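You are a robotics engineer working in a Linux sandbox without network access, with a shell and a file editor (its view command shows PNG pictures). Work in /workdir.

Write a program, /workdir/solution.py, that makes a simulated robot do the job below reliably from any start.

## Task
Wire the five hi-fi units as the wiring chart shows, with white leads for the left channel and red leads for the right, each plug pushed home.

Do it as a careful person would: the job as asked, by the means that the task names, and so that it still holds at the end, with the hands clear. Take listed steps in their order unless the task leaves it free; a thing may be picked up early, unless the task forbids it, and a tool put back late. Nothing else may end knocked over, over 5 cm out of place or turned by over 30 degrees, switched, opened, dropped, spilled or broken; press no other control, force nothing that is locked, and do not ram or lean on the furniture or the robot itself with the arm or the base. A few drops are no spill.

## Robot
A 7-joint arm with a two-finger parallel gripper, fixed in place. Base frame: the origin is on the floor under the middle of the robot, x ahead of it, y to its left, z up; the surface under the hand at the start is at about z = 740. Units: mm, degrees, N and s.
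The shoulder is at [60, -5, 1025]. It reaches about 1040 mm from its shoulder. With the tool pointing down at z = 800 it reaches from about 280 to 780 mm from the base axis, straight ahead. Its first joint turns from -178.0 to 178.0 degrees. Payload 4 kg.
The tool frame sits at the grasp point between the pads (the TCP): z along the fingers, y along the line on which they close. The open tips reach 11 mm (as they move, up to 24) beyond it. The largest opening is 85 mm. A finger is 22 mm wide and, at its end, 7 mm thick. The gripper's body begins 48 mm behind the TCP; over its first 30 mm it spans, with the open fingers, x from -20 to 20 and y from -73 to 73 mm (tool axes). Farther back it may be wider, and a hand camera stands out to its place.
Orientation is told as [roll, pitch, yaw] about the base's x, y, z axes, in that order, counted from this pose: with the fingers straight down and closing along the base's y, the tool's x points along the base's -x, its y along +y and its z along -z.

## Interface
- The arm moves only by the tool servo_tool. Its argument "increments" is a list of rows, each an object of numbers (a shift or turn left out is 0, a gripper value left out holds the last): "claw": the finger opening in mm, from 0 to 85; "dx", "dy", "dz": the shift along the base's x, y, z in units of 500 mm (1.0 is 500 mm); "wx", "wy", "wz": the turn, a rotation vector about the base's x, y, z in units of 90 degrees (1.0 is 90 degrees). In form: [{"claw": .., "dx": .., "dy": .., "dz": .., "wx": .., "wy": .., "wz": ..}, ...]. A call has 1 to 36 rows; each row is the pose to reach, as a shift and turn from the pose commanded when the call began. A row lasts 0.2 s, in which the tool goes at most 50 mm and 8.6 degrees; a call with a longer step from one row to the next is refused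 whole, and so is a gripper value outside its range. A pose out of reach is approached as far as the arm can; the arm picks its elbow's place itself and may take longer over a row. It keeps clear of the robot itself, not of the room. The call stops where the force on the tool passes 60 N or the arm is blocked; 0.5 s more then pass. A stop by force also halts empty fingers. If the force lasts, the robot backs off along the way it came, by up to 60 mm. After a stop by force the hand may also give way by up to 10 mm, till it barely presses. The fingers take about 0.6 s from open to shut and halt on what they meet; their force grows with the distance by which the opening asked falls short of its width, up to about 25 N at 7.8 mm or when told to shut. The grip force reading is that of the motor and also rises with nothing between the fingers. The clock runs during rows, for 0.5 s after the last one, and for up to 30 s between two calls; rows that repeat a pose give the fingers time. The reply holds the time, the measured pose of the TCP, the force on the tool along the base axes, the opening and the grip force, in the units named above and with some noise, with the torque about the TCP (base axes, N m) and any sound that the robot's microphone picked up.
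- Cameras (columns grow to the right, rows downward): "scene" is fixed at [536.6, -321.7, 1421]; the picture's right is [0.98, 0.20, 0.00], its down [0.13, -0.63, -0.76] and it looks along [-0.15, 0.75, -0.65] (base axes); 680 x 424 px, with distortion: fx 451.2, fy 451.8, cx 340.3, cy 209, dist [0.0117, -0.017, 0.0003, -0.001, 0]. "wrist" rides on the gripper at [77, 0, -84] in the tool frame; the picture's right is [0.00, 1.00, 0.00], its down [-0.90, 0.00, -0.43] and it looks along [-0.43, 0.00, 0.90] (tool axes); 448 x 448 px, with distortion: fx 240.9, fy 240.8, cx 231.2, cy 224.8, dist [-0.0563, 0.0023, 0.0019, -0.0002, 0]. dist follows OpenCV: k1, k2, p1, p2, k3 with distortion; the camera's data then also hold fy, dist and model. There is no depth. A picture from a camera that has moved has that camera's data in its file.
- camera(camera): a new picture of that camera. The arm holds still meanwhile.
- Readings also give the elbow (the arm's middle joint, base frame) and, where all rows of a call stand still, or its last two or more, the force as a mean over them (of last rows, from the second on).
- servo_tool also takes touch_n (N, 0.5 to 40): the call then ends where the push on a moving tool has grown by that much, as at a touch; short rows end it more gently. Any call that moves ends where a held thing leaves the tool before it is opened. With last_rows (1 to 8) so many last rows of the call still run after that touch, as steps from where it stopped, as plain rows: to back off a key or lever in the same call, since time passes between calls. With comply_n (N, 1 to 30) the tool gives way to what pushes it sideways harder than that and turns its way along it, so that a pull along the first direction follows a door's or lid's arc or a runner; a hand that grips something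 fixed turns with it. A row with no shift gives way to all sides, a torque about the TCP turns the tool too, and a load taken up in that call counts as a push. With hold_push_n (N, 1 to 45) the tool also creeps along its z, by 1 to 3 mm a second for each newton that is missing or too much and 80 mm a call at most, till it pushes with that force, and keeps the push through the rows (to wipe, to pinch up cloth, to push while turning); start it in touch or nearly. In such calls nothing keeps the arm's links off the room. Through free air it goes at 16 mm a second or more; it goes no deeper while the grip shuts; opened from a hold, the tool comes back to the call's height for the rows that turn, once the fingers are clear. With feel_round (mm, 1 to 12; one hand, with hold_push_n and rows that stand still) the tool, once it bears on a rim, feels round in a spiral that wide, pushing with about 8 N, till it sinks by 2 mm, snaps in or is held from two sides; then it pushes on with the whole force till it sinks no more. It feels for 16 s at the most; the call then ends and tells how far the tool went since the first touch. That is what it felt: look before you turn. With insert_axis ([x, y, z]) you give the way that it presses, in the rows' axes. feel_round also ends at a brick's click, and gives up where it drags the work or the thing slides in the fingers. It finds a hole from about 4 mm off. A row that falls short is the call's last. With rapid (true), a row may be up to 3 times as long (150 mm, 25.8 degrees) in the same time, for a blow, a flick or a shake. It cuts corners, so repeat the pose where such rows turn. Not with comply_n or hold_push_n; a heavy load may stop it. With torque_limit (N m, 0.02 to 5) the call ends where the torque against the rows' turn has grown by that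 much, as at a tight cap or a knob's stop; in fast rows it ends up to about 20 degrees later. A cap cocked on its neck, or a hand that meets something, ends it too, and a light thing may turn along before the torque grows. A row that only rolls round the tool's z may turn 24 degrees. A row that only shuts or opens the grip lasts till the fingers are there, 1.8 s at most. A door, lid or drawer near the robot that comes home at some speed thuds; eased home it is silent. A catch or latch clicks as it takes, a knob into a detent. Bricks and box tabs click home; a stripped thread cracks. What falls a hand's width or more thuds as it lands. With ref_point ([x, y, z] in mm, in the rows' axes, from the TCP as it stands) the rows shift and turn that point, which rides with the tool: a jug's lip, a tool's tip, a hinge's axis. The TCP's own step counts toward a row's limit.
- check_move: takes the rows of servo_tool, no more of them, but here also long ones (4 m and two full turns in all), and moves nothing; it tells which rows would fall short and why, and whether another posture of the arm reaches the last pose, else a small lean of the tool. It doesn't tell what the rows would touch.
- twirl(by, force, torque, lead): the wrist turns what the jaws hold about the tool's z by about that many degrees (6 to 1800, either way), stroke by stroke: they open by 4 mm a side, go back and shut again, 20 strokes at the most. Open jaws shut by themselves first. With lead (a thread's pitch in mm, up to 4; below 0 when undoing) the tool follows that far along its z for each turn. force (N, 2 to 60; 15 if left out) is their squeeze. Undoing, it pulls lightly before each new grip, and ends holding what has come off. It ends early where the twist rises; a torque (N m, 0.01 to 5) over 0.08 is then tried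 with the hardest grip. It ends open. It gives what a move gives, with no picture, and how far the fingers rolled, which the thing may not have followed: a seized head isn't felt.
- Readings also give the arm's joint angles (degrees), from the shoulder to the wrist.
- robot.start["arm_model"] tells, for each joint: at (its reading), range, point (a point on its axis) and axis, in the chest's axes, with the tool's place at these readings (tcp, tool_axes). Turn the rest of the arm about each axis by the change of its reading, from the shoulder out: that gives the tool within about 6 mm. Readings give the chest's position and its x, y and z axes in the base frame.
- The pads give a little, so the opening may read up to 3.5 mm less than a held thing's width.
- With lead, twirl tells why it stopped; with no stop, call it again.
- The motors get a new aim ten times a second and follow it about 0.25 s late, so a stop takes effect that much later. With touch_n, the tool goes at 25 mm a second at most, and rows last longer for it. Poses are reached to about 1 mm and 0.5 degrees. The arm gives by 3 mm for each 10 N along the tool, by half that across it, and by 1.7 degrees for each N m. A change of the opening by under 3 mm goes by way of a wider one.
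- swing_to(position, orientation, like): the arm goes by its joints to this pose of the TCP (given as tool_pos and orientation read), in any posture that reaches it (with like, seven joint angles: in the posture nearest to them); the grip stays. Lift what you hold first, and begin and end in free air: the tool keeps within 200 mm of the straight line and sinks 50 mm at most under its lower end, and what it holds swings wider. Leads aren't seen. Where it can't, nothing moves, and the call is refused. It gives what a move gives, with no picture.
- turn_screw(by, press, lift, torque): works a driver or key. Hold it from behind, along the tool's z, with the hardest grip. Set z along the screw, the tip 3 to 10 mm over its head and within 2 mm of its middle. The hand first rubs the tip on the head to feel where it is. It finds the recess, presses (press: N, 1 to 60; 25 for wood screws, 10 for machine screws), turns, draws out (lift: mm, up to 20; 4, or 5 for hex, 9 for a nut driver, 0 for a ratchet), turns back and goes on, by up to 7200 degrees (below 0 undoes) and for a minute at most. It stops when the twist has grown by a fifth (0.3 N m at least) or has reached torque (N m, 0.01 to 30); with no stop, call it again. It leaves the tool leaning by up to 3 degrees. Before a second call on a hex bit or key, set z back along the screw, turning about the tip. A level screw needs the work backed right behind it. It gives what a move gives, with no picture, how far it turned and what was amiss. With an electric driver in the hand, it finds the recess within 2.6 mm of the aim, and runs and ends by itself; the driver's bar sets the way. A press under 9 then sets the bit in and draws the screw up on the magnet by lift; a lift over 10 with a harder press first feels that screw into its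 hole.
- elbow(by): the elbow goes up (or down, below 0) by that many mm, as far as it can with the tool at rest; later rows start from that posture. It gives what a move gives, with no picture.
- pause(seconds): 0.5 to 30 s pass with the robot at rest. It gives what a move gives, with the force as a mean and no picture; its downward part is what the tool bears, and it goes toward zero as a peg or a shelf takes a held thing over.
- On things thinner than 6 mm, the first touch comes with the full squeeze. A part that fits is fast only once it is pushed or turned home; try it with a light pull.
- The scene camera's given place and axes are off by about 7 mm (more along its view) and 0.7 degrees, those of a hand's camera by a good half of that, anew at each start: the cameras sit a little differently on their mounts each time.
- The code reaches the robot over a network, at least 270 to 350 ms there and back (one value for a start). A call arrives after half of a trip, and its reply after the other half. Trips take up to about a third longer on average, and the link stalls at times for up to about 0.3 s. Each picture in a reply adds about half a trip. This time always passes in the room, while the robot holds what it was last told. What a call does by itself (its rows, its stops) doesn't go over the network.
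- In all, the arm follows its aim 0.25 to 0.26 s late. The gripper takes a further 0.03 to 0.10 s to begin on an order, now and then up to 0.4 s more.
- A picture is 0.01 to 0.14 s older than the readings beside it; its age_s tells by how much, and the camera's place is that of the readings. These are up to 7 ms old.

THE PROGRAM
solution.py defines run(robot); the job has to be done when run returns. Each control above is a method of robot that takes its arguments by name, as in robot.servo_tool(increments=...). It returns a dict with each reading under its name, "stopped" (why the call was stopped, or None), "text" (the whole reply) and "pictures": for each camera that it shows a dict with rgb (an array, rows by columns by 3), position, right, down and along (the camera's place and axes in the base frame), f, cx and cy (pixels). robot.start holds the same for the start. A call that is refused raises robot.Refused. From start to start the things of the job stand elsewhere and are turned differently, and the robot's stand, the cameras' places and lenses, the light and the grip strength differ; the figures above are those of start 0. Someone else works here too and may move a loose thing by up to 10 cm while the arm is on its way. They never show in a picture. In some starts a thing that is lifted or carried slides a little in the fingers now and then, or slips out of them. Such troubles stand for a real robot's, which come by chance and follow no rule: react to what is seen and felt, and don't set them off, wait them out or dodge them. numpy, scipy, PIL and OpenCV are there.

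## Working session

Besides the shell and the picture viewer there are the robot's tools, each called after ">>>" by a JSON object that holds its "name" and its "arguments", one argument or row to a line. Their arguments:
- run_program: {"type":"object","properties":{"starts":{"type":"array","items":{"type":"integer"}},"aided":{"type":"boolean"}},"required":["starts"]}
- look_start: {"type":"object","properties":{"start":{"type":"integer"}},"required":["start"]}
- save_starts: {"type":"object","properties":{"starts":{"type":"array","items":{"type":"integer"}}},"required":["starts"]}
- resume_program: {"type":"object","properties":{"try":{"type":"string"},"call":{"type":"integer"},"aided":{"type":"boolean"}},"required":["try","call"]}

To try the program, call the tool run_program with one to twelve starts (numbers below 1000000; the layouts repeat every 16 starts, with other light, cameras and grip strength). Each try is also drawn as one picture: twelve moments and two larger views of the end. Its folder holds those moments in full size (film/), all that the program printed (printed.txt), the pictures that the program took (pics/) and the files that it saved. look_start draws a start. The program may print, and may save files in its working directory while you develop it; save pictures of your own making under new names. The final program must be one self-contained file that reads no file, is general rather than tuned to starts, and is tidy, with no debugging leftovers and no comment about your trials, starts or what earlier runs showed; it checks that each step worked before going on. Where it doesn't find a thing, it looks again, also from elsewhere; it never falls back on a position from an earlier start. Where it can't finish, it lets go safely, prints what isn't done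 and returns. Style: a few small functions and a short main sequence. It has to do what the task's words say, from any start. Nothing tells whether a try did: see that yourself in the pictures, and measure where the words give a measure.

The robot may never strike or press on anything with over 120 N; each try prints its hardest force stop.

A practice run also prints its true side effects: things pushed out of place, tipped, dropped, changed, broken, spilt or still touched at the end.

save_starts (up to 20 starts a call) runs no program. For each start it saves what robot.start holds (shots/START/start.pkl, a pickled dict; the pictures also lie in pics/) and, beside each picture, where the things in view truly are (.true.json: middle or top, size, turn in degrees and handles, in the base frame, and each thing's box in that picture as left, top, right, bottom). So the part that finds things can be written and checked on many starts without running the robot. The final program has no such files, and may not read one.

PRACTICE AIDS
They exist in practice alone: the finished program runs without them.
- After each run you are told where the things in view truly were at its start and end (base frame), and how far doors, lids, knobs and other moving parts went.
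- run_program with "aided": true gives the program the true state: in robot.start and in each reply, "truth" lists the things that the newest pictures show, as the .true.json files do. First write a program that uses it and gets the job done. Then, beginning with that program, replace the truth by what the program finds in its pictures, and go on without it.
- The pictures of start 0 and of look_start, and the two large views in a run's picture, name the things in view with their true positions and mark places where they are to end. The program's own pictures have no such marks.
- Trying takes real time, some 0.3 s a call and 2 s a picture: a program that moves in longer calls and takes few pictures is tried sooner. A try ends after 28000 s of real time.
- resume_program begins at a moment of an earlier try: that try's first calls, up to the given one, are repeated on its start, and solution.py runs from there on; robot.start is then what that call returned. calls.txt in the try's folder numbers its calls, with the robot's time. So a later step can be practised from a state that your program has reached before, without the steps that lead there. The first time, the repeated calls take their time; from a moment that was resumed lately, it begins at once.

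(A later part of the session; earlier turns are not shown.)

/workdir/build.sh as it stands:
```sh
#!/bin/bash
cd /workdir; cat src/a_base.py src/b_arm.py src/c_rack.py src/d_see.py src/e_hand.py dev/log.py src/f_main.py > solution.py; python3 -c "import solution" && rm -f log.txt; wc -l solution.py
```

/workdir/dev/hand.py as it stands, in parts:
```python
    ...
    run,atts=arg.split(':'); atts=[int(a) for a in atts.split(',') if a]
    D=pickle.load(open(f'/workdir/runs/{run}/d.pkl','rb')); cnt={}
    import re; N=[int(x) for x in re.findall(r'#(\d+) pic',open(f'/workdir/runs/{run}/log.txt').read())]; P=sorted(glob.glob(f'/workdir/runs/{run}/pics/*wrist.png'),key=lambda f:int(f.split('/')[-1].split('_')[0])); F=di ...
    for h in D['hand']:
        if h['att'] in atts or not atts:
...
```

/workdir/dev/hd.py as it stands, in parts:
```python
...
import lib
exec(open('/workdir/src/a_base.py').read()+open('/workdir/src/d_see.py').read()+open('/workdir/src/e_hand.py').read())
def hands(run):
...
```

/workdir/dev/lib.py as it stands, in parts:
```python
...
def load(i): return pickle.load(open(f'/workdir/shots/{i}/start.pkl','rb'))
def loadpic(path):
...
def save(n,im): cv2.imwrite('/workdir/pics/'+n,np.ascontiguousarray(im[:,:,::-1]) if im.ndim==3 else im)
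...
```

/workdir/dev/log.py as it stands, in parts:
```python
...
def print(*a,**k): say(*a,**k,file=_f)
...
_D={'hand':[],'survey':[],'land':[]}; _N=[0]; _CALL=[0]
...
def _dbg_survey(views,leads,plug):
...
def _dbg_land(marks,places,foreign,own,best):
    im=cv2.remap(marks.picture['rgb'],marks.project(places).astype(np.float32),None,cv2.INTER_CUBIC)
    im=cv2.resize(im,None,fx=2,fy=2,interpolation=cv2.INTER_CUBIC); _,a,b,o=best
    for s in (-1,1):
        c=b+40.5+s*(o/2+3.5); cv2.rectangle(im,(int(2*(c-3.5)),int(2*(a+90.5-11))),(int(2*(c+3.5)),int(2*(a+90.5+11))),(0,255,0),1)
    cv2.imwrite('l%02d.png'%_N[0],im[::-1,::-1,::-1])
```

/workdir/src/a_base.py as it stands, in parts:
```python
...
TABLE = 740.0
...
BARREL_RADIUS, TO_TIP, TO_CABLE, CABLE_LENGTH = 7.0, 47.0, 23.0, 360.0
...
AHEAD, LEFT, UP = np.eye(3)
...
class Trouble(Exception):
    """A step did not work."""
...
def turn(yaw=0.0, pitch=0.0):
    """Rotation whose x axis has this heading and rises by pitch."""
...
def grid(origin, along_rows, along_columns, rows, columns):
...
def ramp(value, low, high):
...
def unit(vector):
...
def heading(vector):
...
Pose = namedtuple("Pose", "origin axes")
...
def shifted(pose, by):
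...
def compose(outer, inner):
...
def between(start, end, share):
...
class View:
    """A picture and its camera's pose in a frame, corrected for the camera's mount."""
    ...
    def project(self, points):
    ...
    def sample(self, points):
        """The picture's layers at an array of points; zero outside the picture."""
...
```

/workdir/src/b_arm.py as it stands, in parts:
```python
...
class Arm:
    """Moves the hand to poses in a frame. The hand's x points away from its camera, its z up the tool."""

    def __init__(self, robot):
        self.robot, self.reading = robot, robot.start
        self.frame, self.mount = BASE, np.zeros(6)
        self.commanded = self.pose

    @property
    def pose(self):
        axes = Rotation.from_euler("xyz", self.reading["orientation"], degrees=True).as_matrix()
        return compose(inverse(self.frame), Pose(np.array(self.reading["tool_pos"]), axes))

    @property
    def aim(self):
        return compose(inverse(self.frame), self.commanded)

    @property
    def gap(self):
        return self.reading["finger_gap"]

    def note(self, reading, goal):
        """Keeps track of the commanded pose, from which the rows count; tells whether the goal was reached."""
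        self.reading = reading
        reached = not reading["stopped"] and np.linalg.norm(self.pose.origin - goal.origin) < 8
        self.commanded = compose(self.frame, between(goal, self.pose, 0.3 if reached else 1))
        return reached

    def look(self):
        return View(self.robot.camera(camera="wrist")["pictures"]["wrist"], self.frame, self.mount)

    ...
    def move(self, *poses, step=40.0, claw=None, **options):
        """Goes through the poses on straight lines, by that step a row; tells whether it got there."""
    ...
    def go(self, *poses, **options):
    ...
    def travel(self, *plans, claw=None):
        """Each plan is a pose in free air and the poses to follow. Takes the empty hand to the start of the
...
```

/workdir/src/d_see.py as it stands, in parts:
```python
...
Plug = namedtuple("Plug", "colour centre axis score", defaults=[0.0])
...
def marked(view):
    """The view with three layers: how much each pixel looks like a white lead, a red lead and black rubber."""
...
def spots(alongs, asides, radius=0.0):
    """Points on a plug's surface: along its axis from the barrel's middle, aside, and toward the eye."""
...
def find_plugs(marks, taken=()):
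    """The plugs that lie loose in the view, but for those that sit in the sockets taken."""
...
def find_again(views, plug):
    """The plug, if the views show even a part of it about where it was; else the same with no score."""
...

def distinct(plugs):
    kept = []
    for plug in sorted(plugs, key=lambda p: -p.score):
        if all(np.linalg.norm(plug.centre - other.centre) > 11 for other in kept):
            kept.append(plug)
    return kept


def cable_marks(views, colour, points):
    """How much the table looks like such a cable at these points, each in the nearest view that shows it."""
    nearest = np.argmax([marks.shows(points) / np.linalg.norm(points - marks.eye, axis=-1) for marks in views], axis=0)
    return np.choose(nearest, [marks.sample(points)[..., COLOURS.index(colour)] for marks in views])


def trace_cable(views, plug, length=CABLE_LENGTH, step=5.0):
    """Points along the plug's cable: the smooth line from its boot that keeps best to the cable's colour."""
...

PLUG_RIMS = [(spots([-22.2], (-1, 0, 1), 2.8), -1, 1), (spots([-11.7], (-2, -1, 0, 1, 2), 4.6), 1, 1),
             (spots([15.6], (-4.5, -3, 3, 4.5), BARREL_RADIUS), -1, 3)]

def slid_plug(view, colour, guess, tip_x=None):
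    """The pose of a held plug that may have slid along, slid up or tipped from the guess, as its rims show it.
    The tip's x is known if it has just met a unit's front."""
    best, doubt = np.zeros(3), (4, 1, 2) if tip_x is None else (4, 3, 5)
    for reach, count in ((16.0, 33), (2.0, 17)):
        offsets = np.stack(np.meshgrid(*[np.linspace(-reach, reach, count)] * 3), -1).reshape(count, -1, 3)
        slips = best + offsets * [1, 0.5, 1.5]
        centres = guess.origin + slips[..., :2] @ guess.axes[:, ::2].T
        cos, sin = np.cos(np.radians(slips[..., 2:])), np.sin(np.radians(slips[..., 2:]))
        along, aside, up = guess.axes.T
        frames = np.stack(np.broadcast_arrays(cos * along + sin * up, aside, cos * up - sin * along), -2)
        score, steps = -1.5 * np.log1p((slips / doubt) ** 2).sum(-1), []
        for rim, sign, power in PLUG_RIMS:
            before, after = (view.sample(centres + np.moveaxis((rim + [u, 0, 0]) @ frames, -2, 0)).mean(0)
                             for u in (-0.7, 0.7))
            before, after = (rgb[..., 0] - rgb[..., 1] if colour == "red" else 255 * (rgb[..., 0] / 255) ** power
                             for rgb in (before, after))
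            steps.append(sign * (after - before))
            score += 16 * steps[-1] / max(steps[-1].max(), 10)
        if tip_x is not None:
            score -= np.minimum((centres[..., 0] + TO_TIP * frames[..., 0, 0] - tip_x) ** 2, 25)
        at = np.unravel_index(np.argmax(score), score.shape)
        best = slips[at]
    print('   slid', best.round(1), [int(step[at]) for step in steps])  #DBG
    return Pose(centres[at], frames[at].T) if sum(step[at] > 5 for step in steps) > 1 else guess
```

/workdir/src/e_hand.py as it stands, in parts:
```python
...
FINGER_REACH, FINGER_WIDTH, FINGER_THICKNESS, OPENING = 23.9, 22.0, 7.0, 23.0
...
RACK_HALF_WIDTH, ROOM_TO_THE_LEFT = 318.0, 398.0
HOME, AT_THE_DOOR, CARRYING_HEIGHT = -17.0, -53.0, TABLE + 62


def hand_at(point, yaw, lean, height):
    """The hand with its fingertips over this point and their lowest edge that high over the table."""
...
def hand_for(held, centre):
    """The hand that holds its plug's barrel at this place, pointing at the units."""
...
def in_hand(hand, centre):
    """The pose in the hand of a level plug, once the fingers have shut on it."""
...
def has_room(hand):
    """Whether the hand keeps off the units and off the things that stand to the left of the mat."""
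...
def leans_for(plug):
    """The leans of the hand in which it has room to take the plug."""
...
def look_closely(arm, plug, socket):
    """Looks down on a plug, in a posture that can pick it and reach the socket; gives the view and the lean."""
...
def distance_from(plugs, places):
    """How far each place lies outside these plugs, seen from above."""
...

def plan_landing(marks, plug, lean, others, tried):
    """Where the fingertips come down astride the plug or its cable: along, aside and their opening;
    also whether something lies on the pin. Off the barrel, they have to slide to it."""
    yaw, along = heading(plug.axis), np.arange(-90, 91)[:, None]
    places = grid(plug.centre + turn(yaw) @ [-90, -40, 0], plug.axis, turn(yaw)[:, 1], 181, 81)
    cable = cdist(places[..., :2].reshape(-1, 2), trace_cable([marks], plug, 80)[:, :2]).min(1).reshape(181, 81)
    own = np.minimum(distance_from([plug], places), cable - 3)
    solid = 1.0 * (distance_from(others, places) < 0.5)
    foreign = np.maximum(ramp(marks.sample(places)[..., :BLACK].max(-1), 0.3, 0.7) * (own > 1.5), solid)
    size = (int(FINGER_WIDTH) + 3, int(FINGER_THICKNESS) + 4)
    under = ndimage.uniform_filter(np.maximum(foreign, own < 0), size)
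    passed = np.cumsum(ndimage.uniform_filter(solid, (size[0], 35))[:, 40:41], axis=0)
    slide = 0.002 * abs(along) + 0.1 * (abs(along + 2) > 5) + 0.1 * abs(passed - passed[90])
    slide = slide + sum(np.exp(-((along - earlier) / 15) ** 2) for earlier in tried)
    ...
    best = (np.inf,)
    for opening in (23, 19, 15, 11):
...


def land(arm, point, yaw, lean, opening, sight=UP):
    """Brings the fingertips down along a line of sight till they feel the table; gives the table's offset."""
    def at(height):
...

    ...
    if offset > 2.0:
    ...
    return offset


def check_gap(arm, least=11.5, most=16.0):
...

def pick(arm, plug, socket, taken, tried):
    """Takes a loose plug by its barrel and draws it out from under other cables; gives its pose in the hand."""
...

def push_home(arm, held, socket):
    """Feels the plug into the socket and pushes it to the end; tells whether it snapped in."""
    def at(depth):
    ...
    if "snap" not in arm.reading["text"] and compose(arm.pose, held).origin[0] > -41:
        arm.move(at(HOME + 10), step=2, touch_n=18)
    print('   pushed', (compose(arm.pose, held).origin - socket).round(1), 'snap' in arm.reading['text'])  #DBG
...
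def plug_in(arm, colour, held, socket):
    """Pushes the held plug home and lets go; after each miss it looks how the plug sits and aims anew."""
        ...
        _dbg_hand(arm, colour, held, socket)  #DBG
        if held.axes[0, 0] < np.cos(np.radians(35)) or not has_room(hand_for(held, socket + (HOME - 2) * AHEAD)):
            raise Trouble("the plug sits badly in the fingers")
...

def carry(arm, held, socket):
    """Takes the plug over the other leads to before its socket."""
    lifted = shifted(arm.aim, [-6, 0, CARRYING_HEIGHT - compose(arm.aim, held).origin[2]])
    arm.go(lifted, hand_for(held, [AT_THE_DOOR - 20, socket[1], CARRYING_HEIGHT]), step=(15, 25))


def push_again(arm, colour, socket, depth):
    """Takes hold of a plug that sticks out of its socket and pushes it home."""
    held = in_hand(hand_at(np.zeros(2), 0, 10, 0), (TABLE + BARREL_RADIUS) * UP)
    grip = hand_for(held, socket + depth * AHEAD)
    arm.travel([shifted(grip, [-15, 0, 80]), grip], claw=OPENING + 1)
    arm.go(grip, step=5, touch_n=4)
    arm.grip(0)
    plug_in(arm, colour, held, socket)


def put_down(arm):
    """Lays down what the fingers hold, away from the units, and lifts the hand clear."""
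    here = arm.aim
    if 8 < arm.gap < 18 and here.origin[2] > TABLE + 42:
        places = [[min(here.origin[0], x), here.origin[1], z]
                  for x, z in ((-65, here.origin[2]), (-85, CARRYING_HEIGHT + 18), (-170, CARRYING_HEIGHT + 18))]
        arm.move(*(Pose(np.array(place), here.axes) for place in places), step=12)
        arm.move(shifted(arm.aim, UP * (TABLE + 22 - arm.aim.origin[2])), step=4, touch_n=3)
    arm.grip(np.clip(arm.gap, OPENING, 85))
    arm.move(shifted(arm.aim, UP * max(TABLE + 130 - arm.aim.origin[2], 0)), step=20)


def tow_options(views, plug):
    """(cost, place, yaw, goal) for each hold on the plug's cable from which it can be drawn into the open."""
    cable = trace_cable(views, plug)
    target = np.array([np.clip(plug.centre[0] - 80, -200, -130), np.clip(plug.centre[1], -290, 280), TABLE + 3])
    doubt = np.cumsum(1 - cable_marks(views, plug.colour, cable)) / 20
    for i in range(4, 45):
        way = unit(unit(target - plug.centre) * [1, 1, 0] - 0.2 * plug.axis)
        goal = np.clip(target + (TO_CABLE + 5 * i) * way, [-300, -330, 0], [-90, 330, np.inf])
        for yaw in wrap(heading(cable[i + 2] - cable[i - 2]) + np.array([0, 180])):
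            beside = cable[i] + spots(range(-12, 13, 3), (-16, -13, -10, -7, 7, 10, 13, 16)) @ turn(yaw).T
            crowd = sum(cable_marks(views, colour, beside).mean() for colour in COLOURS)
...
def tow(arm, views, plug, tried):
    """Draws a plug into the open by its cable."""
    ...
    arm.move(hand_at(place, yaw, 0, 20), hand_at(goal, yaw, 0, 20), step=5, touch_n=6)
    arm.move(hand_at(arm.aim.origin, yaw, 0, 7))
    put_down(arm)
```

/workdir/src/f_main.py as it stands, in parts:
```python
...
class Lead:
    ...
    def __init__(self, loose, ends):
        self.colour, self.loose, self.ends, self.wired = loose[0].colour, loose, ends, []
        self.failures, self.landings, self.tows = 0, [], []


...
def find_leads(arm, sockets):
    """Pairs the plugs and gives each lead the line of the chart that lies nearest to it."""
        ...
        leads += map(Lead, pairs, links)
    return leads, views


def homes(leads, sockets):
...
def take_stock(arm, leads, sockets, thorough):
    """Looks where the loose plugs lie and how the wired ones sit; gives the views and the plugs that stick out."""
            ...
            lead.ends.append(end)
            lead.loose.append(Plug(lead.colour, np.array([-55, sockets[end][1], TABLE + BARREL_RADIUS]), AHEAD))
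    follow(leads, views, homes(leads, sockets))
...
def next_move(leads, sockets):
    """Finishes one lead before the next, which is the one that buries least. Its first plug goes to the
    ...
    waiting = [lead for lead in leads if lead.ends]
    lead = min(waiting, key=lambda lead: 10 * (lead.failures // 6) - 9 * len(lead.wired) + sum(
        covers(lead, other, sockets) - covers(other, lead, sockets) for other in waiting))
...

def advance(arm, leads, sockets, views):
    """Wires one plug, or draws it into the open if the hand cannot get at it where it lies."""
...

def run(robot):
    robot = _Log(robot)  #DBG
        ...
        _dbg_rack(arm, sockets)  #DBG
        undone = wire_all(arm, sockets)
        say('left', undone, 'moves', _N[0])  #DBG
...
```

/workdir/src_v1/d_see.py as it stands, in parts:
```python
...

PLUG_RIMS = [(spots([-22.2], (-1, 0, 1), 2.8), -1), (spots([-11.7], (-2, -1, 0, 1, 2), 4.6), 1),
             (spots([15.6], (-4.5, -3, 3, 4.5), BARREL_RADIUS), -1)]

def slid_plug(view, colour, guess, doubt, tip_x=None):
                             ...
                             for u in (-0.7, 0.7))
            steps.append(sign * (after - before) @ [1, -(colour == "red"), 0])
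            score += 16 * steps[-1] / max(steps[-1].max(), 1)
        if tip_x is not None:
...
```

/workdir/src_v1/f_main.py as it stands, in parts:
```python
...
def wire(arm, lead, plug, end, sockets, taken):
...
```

View /workdir/pics/m.png

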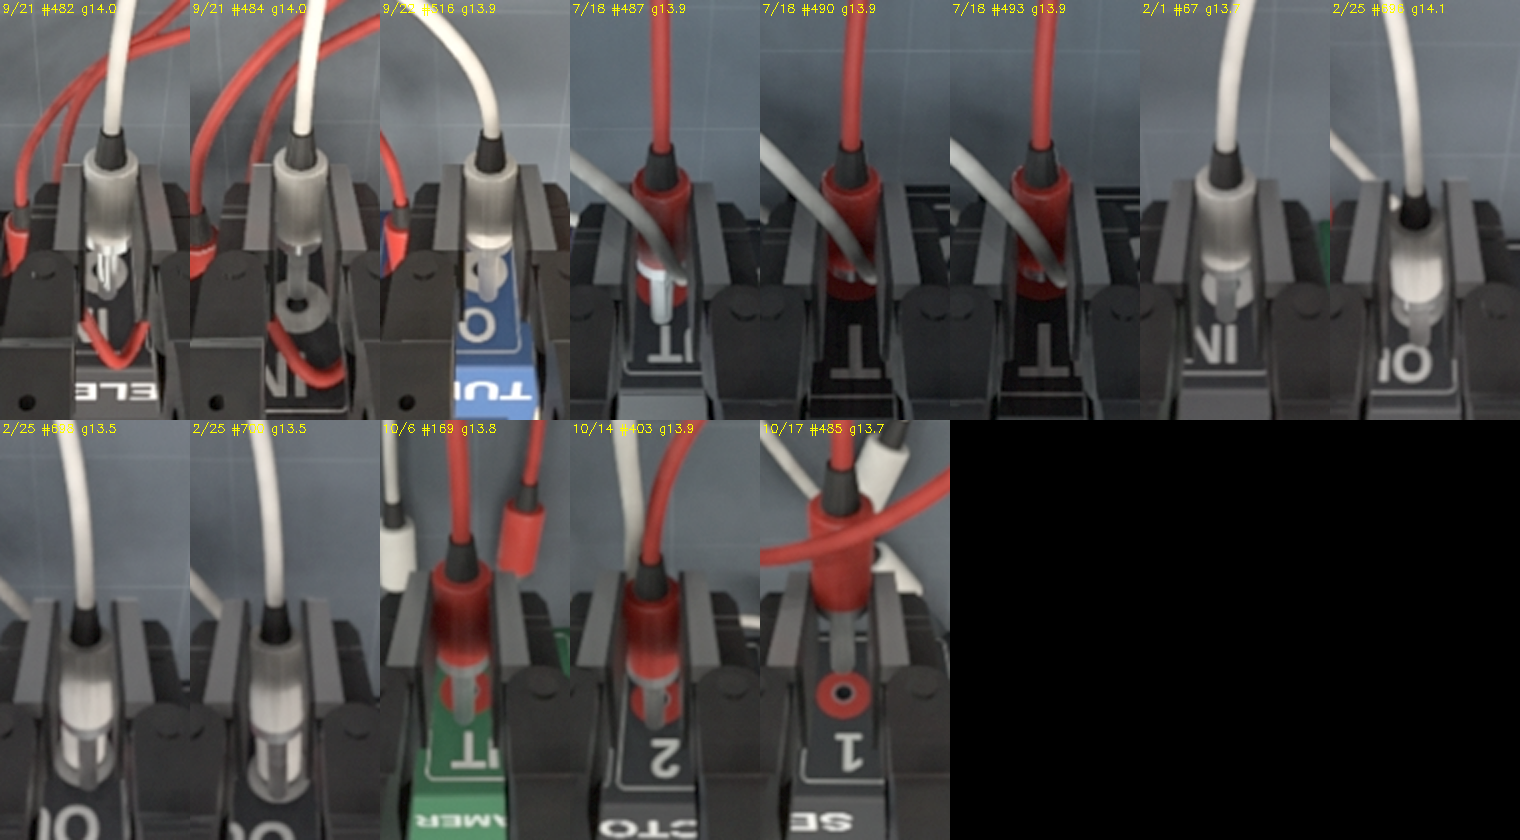

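```bash
cd /workdir; grep -A22 "^MOVE 25 " runs/013_start2/log.txt | cut -c1-170; cat > dev/t_x.py <<'E'
import sys; sys.path.insert(0,'/workdir/dev')
from hd import *
ims=[]
for run,att in (('013_start2',25),('013_start9',21),('013_start2',1),('013_start10',17)):
    h=[h for h in hands(run) if h['att']==att][0]
    held=in_hand(hand_at(np.zeros(2),0,10,0),747*UP); P=compose(h['pose'],held)
    print(h['held'].origin.round(1),held.origin.round(1))
    slid_plug(h['view'],h['colour'],P)
    G=grid(P.origin+P.axes@[-45,-14,5],P.axes[:,0]*.25,P.axes[:,1]*.25,440,112)
    ims.append(h['view'].sample(G).clip(0,255).astype(np.uint8))
lib.save('m.png',np.hstack(ims))
E
python3 dev/t_x.py
```

```text
MOVE 25 t 1127.3 white [-47.   5.] 9 0.85 ('selector', 'OUT', 'white') -12
  #689 servo_tool t=1137 [566.2, -194.4, 873.3] [-0.2, 0.2, 8.8] F [-0.3, -0.3, 0.3] gap 23.2 q [-44, 49, -46, 79, -143, -66, 2] 
  #690 pic
   landing [  0.18 -38.     0.    23.  ] pin 0.013
  #691 servo_tool t=1140 [500.0, -204.1, 804.2] [-0.2, -10.0, 9.0] F [0.2, 0.3, 0.3] gap 23.2 q [-57, 46, -44, 105, -136, -37, -1] 
  #692 servo_tool t=1144 [502.9, -204.4, 765.4] [-0.2, -10.0, 8.9] F [-0.5, -0.2, 1.4] gap 23.2 q [-54, 49, -39, 106, -132, -32, -4] stopped in row 14: the force on the t
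   touch -0.0 [0.5 0.1 0. ]
  #693 servo_tool t=1147 [527.8, -200.7, 765.5] [0.2, -9.6, 8.6] F [-3.5, -0.6, 1.0] gap 22.2 q [-51, 51, -40, 101, -133, -35, -4] stopped in row 11: the force on the too
  #694 servo_tool t=1148 [527.8, -200.2, 766.0] [-0.1, -9.9, 9.0] F [-3.57, -0.52, 0.91] gap 14.1 q [-51, 51, -40, 101, -133, -35, -4] 
  #695 servo_tool t=1151 [503.6, -215.5, 821.1] [0.0, -10.5, 0.4] F [-0.8, 0.0, -0.2] gap 14.1 q [-57, 43, -43, 104, -138, -37, -7] 
  #696 pic
   slid [1.  0.  0.4] [64, 23, 51]
  #697 servo_tool t=1154 [517.5, -213.6, 800.4] [-0.1, -9.8, 0.5] F [0.9, -1.6, -0.1] gap 13.5 q [-53, 46, -41, 102, -136, -37, -8] stopped in row 8: the force on the too
   pushed [-56.    1.6   6.5] False
  #698 pic
   slid [0.2 0.5 7.9] [82, 23, 53]
  #699 servo_tool t=1156 [521.0, -215.9, 800.4] [0.0, -4.8, 0.5] F [0.0, 0.1, -0.4] gap 13.5 q [-51, 49, -41, 96, -139, -46, -6] stopped in row 3: the force on the tool c
   pushed [-54.   -0.7   5.5] False
  #700 pic
   slid [ 7.5 -7.1 10.9] [67, 35, 41]
  #701 servo_tool t=1160 [534.4, -214.8, 810.1] [-0.1, 9.5, 0.0] F [-0.2, 0.3, -0.5] gap 13.5 q [-42, 55, -39, 77, -143, -69, -3] stopped in row 11: the force on the tool
  #702 servo_tool t=1162 [534.6, -215.2, 809.0] [0.1, 9.8, 0.0] F [-1.2, 0.2, -0.2] gap 13.5 q [-41, 55, -39, 76, -143, -70, -3] stopped in row 7: the force on the tool c
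   pushed [-40.   -0.   -0.6] False
[ 13.3   0.  -21.7] [  0.9   0.  -18.9]
   slid [12.  0.  0.] [64, 23, 51]
[  0.7   0.  -18.9] [  0.9   0.  -18.9]
   slid [-0.2  0.1  6. ] [139, 78, 56]
[  0.  -0. -19.] [  0.9   0.  -18.9]
   slid [-1.  -0.1  0. ] [99, 72, 31]
[-17.    0.  -21.8] [  0.9   0.  -18.9]
   slid [-17.   -6.    0.8] [66, 47, 24]
```

```bash
cd /workdir; grep -h seats runs/013_start*/log.txt | grep -oE "\-[0-9]+\.[05]|None" | sort | uniq -c; python3 - <<'E'
def sub(f,*pairs):
    s=open('/workdir/src/'+f).read()
    for a,b in pairs:
        assert a in s,(f,a)
        s=s.replace(a,b)
    open('/workdir/src/'+f,'w').write(s)
def cut(f,start,end,new):
    s=open('/workdir/src/'+f).read(); i=s.index(start); j=s.index(end,i) if end else len(s)
    open('/workdir/src/'+f,'w').write(s[:i]+new+s[j:])
open('/workdir/dev/ed.py','w').write('''def sub(f,*pairs):
    s=open('/workdir/src/'+f).read()
    for a,b in pairs:
        assert a in s,(f,a)
        s=s.replace(a,b)
    open('/workdir/src/'+f,'w').write(s)
def cut(f,start,end,new):
    s=open('/workdir/src/'+f).read(); i=s.index(start); j=s.index(end,i) if end else len(s)
    open('/workdir/src/'+f,'w').write(s[:i]+new+s[j:])
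''')
cut('b_arm.py','    def note(','    def look(','''    def note(self, reading, goal):
        """Keeps track of the commanded pose, from which the rows count; tells whether the call ran to its end."""
        self.reading = reading
        trust = 1.0 if reading["stopped"] else 0.3 * (np.linalg.norm(self.force) < 3)
        self.commanded = compose(self.frame, between(goal, self.pose, trust))
        return not reading["stopped"]

''')
sub('b_arm.py',('''    def note(''','''    @property
    def force(self):
        return np.array(self.reading["contact_force"]) @ self.frame.axes

    def note('''))
cut('d_see.py','def distinct(','def cable_marks','''def distinct(plugs):
    """The best of the sightings that share a barrel or a boot."""
    kept = []
    for plug in sorted(plugs, key=lambda p: -p.score):
        if all(np.linalg.norm(plug.centre - other.centre - back * (plug.axis - other.axis)) > least
               for other in kept for back, least in ((0, 11), (17, 9))):
            kept.append(plug)
    return kept


''')
sub('d_see.py',('''PLUG_RIMS = [(spots([-22.2], (-1, 0, 1), 2.8), -1, 1), (spots([-11.7], (-2, -1, 0, 1, 2), 4.6), 1, 1),
             (spots([15.6], (-4.5, -3, 3, 4.5), BARREL_RADIUS), -1, 3)]''','''PLUG_RIMS = [(spots([-22.2], (-1, 0, 1), 2.8), -1), (spots([-11.7], (-2, -1, 0, 1, 2), 4.6), 1),
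             (spots([15.6], (-4.5, -3, 3, 4.5), BARREL_RADIUS), -1)]'''),
('''        for rim, sign, power in PLUG_RIMS:''','''        for (rim, sign), weight in zip(PLUG_RIMS, (16, 16, 16 if colour == "red" else 3)):'''),
('''            before, after = (rgb[..., 0] - rgb[..., 1] if colour == "red" else 255 * (rgb[..., 0] / 255) ** power
                             for rgb in (before, after))
            steps.append(sign * (after - before))
            score += 16 * steps''','''            steps.append(sign * (after - before) @ [1, -(colour == "red"), 0])
            score += weight * steps'''))

cut('e_hand.py','def plan_landing','def land(','''def clutter(marks, plug, places, own):
    """How much each place looks like a part of another lead. A cable of the plug's own colour does not show
    on its barrel, but is taken to lie there if it shows close before and behind it."""
    white, red, _ = np.moveaxis(ramp(marks.sample(places), 0.3, 0.7), -1, 0)
    along = (places - plug.centre) @ plug.axis
    in_line = abs((places - plug.centre) @ np.cross(UP, plug.axis)) < 11
    on_metal, on_boot = along > 12, abs(along + 17) < 3
    if plug.colour == "red":
        same, other = red * ((own > 1.5) | (along > 18) | on_boot), white * ((own > 1.5) | ~on_metal)
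    else:
        same, other = white * ((own > 1.5) | on_boot), red
    before, behind = (same[in_line & (abs(along - middle) < 12)].mean() for middle in (26, -24))
    return np.maximum.reduce([same, other, (min(before, behind) > 0.04) * (own < 0) * (abs(along) < 12)])


def plan_landing(marks, plug, lean, others, tried):
    """Where the fingertips come down astride the plug or its cable with no other lead under or between them.
    Off the barrel, they have to slide to it, which is better done from behind."""
    yaw, along = heading(plug.axis), np.arange(-90, 91)[:, None]
    places = grid(plug.centre + turn(yaw) @ [-90, -40, 0], plug.axis, turn(yaw)[:, 1], 181, 81)
    cable = cdist(places[..., :2].reshape(-1, 2), trace_cable([marks], plug, 80)[:, :2]).min(1).reshape(181, 81)
    own = np.minimum(distance_from([plug], places), cable - 3)
    solid = 1.0 * (distance_from(others, places) < 0.5)
    foreign = np.maximum(clutter(marks, plug, places, own), solid)
    size = (int(FINGER_WIDTH) + 3, int(FINGER_THICKNESS) + 4)
    under = ndimage.uniform_filter(np.maximum(foreign, own < 0), size)
    passed = np.cumsum(ndimage.uniform_filter(solid, (size[0], 35))[:, 40:41], axis=0)
    slide = 0.002 * abs(along) + 0.1 * (along < -7) + 0.25 * (along > 2) + 0.1 * abs(passed - passed[90])
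    slide = slide + sum(0.5 * np.exp(-((along - earlier) / 15) ** 2) for earlier in tried)
    slide = slide + [[0 if has_room(hand_at(place, yaw, lean, 0)) else 99] for place in places[:, 40]]
    landings = []
    for opening in (23, 19, 15, 11):
        side = int(opening + FINGER_THICKNESS) // 2
        cost = (5 * (np.roll(under, side, 1) + np.roll(under, -side, 1)) + slide
                + 8 * ndimage.uniform_filter(foreign, (size[0], opening)) + 9 * (own > opening / 2 - 5)
                + 0.004 * (23 - opening) + 0.005 * abs(np.arange(-40, 41)))[20:-30, 25:-25]
        i, j = np.unravel_index(np.argmin(cost), cost.shape)
        landings.append(Landing(cost[i, j], i - 70, j - 15, opening, foreign[100:150, 30:51].mean() > 0.02))
    print('   landing', np.round(min(landings), 2).tolist())  #DBG
    _dbg_land(marks, places, foreign, own, min(landings)[:4])  #DBG
    return min(landings)


''')
sub('e_hand.py',('''HOME, AT_THE_DOOR, CARRYING_HEIGHT = -17.0, -53.0, TABLE + 62
''','''HOME, AT_THE_DOOR, CARRYING_HEIGHT = -17.0, -53.0, TABLE + 62
Landing = namedtuple("Landing", "cost along aside opening pinned")
'''),("at(HOME + 10), step=2","at(HOME + 17), step=2"),("socket + (HOME - 2) * AHEAD","socket + (HOME - 4) * AHEAD"))
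cut('e_hand.py','def pick(','def push_home','''def pick(arm, marks, plug, lean, landing):
    """Takes a loose plug by its barrel and draws it out from under other cables; gives its pose in the hand."""
    yaw = heading(plug.axis)
    point = plug.centre + turn(yaw) @ [landing.along, landing.aside, 0]
    floor = land(arm, point, yaw, lean, landing.opening, unit(marks.eye - point))
    astride, at_barrel = (hand_at(plug.centre + along * plug.axis, yaw, lean, floor + 0.8)
                          for along in (landing.along, 0 if landing.along < 0 else -4))
    if not -7 <= landing.along <= 2:
        arm.move(astride, astride, astride, at_barrel, step=5, claw=OPENING - 1, touch_n=8)
    elif abs(landing.aside) > 1:
        arm.move(astride)
    arm.grip(0)
    check_gap(arm)
    held = in_hand(arm.pose, plug.centre + floor * UP)
    if landing.pinned:
        arm.move(shifted(arm.aim, 4 * UP), shifted(arm.aim, 14 * UP - 45 * plug.axis), step=5, touch_n=6)
    return held


''')
cut('e_hand.py','def carry(','def tow_options','''def carry(arm, held, socket):
    """Takes the plug over the other leads to before its socket."""
    lifted = shifted(arm.aim, [-6, 0, CARRYING_HEIGHT - compose(arm.aim, held).origin[2]])
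    arm.go(lifted, hand_for(held, [AT_THE_DOOR - 20, socket[1], CARRYING_HEIGHT]), step=(15, 25))
    if np.linalg.norm(arm.force) > 12:
        raise Trouble("the lead is caught")


def take_hold(arm, socket, depth):
    """Grips a plug that sticks out of its socket; gives its pose in the hand."""
    held = in_hand(hand_at(np.zeros(2), 0, 10, 0), (TABLE + BARREL_RADIUS) * UP)
    grip = hand_for(held, socket + depth * AHEAD)
    arm.travel([shifted(grip, [-15, 0, 80]), grip], claw=OPENING + 1)
    arm.go(grip, step=5, touch_n=4)
    arm.grip(0)
    return held


def put_back(arm, spot):
    """Takes a plug that would not go in back to where the hand stood at this spot, and lowers it."""
    if arm.gap > 3:
        here, height = arm.aim, CARRYING_HEIGHT + 18
        drawn = shifted(here, AHEAD * min(-70 - here.origin[0], 0))
        arm.move(drawn, *(shifted(pose, UP * (height - pose.origin[2])) for pose in (drawn, spot)), step=12)
        arm.move(shifted(spot, UP * (TABLE + 24 - spot.origin[2])), step=4, touch_n=3)


def let_go(arm):
    """Opens the fingers and lifts them clear, giving way to a cable that has caught on them."""
    arm.grip(np.clip(arm.gap, OPENING + 3, 85))
    for _ in range(4):
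        if arm.move(shifted(arm.aim, UP * max(TABLE + 130 - arm.aim.origin[2], 0)), step=5, touch_n=6):
            return
        pull = np.clip(arm.force * [1, 1, 0], -1, [0, 1, 0])
        arm.move(shifted(arm.aim, 25 * pull), step=10, claw=45)


''')
sub('e_hand.py',('''        goal = np.clip(target + (TO_CABLE + 5 * i) * way, [-300, -330, 0], [-90, 330, np.inf])
''','''        pull = np.clip(target + (TO_CABLE + 5 * i) * way, [-300, -330, 0], [-90, 330, np.inf]) - cable[i]
        goal = cable[i] + unit(pull) * min(np.linalg.norm(pull), np.linalg.norm(target - plug.centre) + 40)
'''),('''    arm.move(hand_at(arm.aim.origin, yaw, 0, 7))
    put_down(arm)
''','''    arm.move(hand_at(arm.aim.origin, yaw, 0, 7))
    let_go(arm)
'''))

sub('f_main.py',('''        self.failures, self.landings, self.tows = 0, [], []
''','''        self.attempts, self.landings, self.tows = 0, [], []
'''),("    return leads, views\n","    return leads\n"),("lead.failures // 6","lead.attempts // 7"),("np.array([-55, sockets[end][1]","np.array([-110, sockets[end][1]"))
cut('f_main.py','def advance(','def run(','''def wire(arm, lead, plug, end, socket, held):
    """Carries the held plug to its socket and pushes it home. The next look over the rack checks it."""
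    spot = arm.aim
    try:
        carry(arm, held, socket)
        lead.loose = [other for other in lead.loose if other is not plug]
        lead.ends.remove(end)
        lead.wired.append(end)
        plug_in(arm, lead.colour, held, socket)
    except Trouble:
        put_back(arm, spot)
        raise
    lead.attempts, lead.landings, lead.tows = 0, [], []


def advance(arm, leads, sockets, views):
    """Wires one plug, or draws it into the open if the hand cannot get at it where it lies."""
    lead, plug, end = next_move(leads, sockets)
    print('MOVE', _N[0], 't', arm.reading['time_s'], plug.colour, plug.centre[:2].round(), round(heading(plug.axis)), round(plug.score, 2), end, round(sockets[end][1]))  #DBG
    _dbg_survey(views, leads, plug)  #DBG
    lead.attempts += 1
    if leans_for(plug) and len(lead.landings) < 2:
        marks, lean = look_closely(arm, plug, sockets[end])
        seen, taken = find_again([marks], plug), homes(leads, sockets)
        if not seen.score:
            lead.landings.append(np.inf)
            raise Trouble("the plug is not where it was")
        others = [p for p in find_plugs(marks, taken) if np.linalg.norm(p.centre - seen.centre) > 11]
        landing = plan_landing(marks, seen, lean, others + [Plug(None, home, AHEAD) for home in taken], lead.landings)
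        if landing.cost < 0.45 + 0.4 * len(lead.tows):
            lead.landings.append(landing.along)
            return wire(arm, lead, plug, end, sockets[end], pick(arm, marks, seen, lean, landing))
    lead.landings = []
    tow(arm, views, plug, lead.tows)


def push_again(arm, end, socket, depth):
    held = take_hold(arm, socket, depth)
    try:
        plug_in(arm, end[2], held, socket)
    except Trouble:
        put_back(arm, hand_at([-140, socket[1]], 0, 10, 0))
        raise


def wire_all(arm, leads, sockets):
    """Works till a look over the rack shows every plug home; gives the sockets that are not done."""
    failed, undone = False, list(sockets)
    for _ in range(30):
        try:
            views, sticking_out = take_stock(arm, leads, sockets, failed)
            failed, undone = False, [*sticking_out, *(end for lead in leads for end in lead.ends)]
            if not undone:
                _dbg_survey(views, leads, None)  #DBG
                break
            if sticking_out:
                print('AGAIN', undone[0])  #DBG
                push_again(arm, undone[0], sockets[undone[0]], sticking_out[undone[0]])
            else:
                advance(arm, leads, sockets, views)
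        except Trouble as trouble:
            print(f"Trying again: {trouble}.")
            say(_N[0], 'trouble:', trouble)  #DBG
            failed = True
            let_go(arm)
        _N[0] += 1  #DBG
    return undone


''')
sub('f_main.py',("undone = wire_all(arm, sockets)","undone = wire_all(arm, find_leads(arm, sockets), sockets)"),("        put_down(arm)\n","        let_go(arm)\n"))
l=open('/workdir/dev/log.py').read()
l=l.replace("    im=cv2.resize(im,None,fx=2,fy=2,interpolation=cv2.INTER_CUBIC); _,a,b,o=best\n","    im=cv2.resize(im,None,fx=2,fy=2,interpolation=cv2.INTER_CUBIC); _,a,b,o=best; _D['land'].append(dict(att=_N[0],n=_CALL[0]))\n    cv2.putText(im,'%.2f'%best[0],(2,350),0,.5,(255,255,0),1)\n") if False else l.replace("; _,a,b,o=best\n","; _,a,b,o=best; _D['land'].append(dict(att=_N[0],n=_CALL[0]))\n")
open('/workdir/dev/log.py','w').write(l)
E
./build.sh
cat > dev/t_land.py <<'E'
# replays the landing planner on the close looks of runs
import sys,pickle,re,glob,os; sys.path.insert(0,'/workdir/dev'); os.chdir('/tmp')
import lib
exec(''.join(open('/workdir/src/'+f).read() for f in ('a_base.py','c_rack.py','d_see.py','e_hand.py')))
ims=[]; say=print
def print(*a): pass
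def _dbg_land(marks,places,foreign,own,best):
    im=cv2.remap(marks.picture['rgb'],marks.project(places).astype(np.float32),None,cv2.INTER_CUBIC); im[...,2]=np.maximum(im[...,2]*(1-foreign),0); im[...,1]=np.maximum(im[...,1],foreign*160)
    im=cv2.resize(im,None,fx=1.5,fy=1.5,interpolation=cv2.INTER_CUBIC); _,a,b,o=best
    for s in (-1,1):
        c=b+40.5+s*(o/2+3.5); cv2.rectangle(im,(int(1.5*(c-3.5)),int(1.5*(a+90.5-11))),(int(1.5*(c+3.5)),int(1.5*(a+90.5+11))),(0,255,0),1)
    im=im[::-1,::-1].copy(); cv2.putText(im,'%s %.2f'%(tag,best[0]),(2,12),0,.42,(0,255,255),1)
    if best[0]>float(sys.argv[1]): ims.append(im)
for run in sys.argv[2:]:
    D=pickle.load(open(f'/workdir/runs/{run}/d.pkl','rb')); log=open(f'/workdir/runs/{run}/log.txt').read()
    N=[int(x) for x in re.findall(r'#(\d+) pic',log)]; P=sorted(glob.glob(f'/workdir/runs/{run}/pics/*wrist.png'),key=lambda f:int(f.split('/')[-1].split('_')[0])); F=dict(zip(N,P[len(P)-len(N):]))
    for blk in log.split('MOVE ')[1:]:
        m=re.search(r'#(\d+) pic\n   landing',blk)
        if not m: continue
        h=re.match(r'(\d+) (?:t \S+ )?(\w+) \[\s*(\S+)\s+(\S+)\s*\] (\S+)',blk); tag=run.split('start')[1]+'/'+h[1]
        marks=marked(View(lib.loadpic(F[int(m[1])]),Pose(*D['frame']),D['mount']))
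        plug=find_again([marks],Plug(h[2],np.array([float(h[3]),float(h[4]),747]),turn(float(h[5]))[:,0]))
        S=[s for s in D['survey'] if s['att']==int(h[1])]
        taken=[D['sockets'][e]+HOME*AHEAD for l in S[0]['leads'] for e in l[3]] if S else []
        others=[p for p in find_plugs(marks,taken) if np.linalg.norm(p.centre-plug.centre)>11]
        plan_landing(marks,plug,10,others+[Plug(None,x,AHEAD) for x in taken],[])
say(len(ims)); ims=ims[:36]; C=min(12,len(ims)); ims+=[0*ims[0]]*(-len(ims)%C)
lib.save('m.png',np.vstack([np.hstack(ims[i:i+C]) for i in range(0,len(ims),C)]))
E
python3 dev/t_land.py 0.03 013_start2 013_start7 013_start9 013_start10 010_start2 010_start7
```

```text
      2 -16.5
     32 -17.0
    309 -17.5
    346 -18.0
    102 -18.5
      2 -19.0
1025 solution.py
26
```

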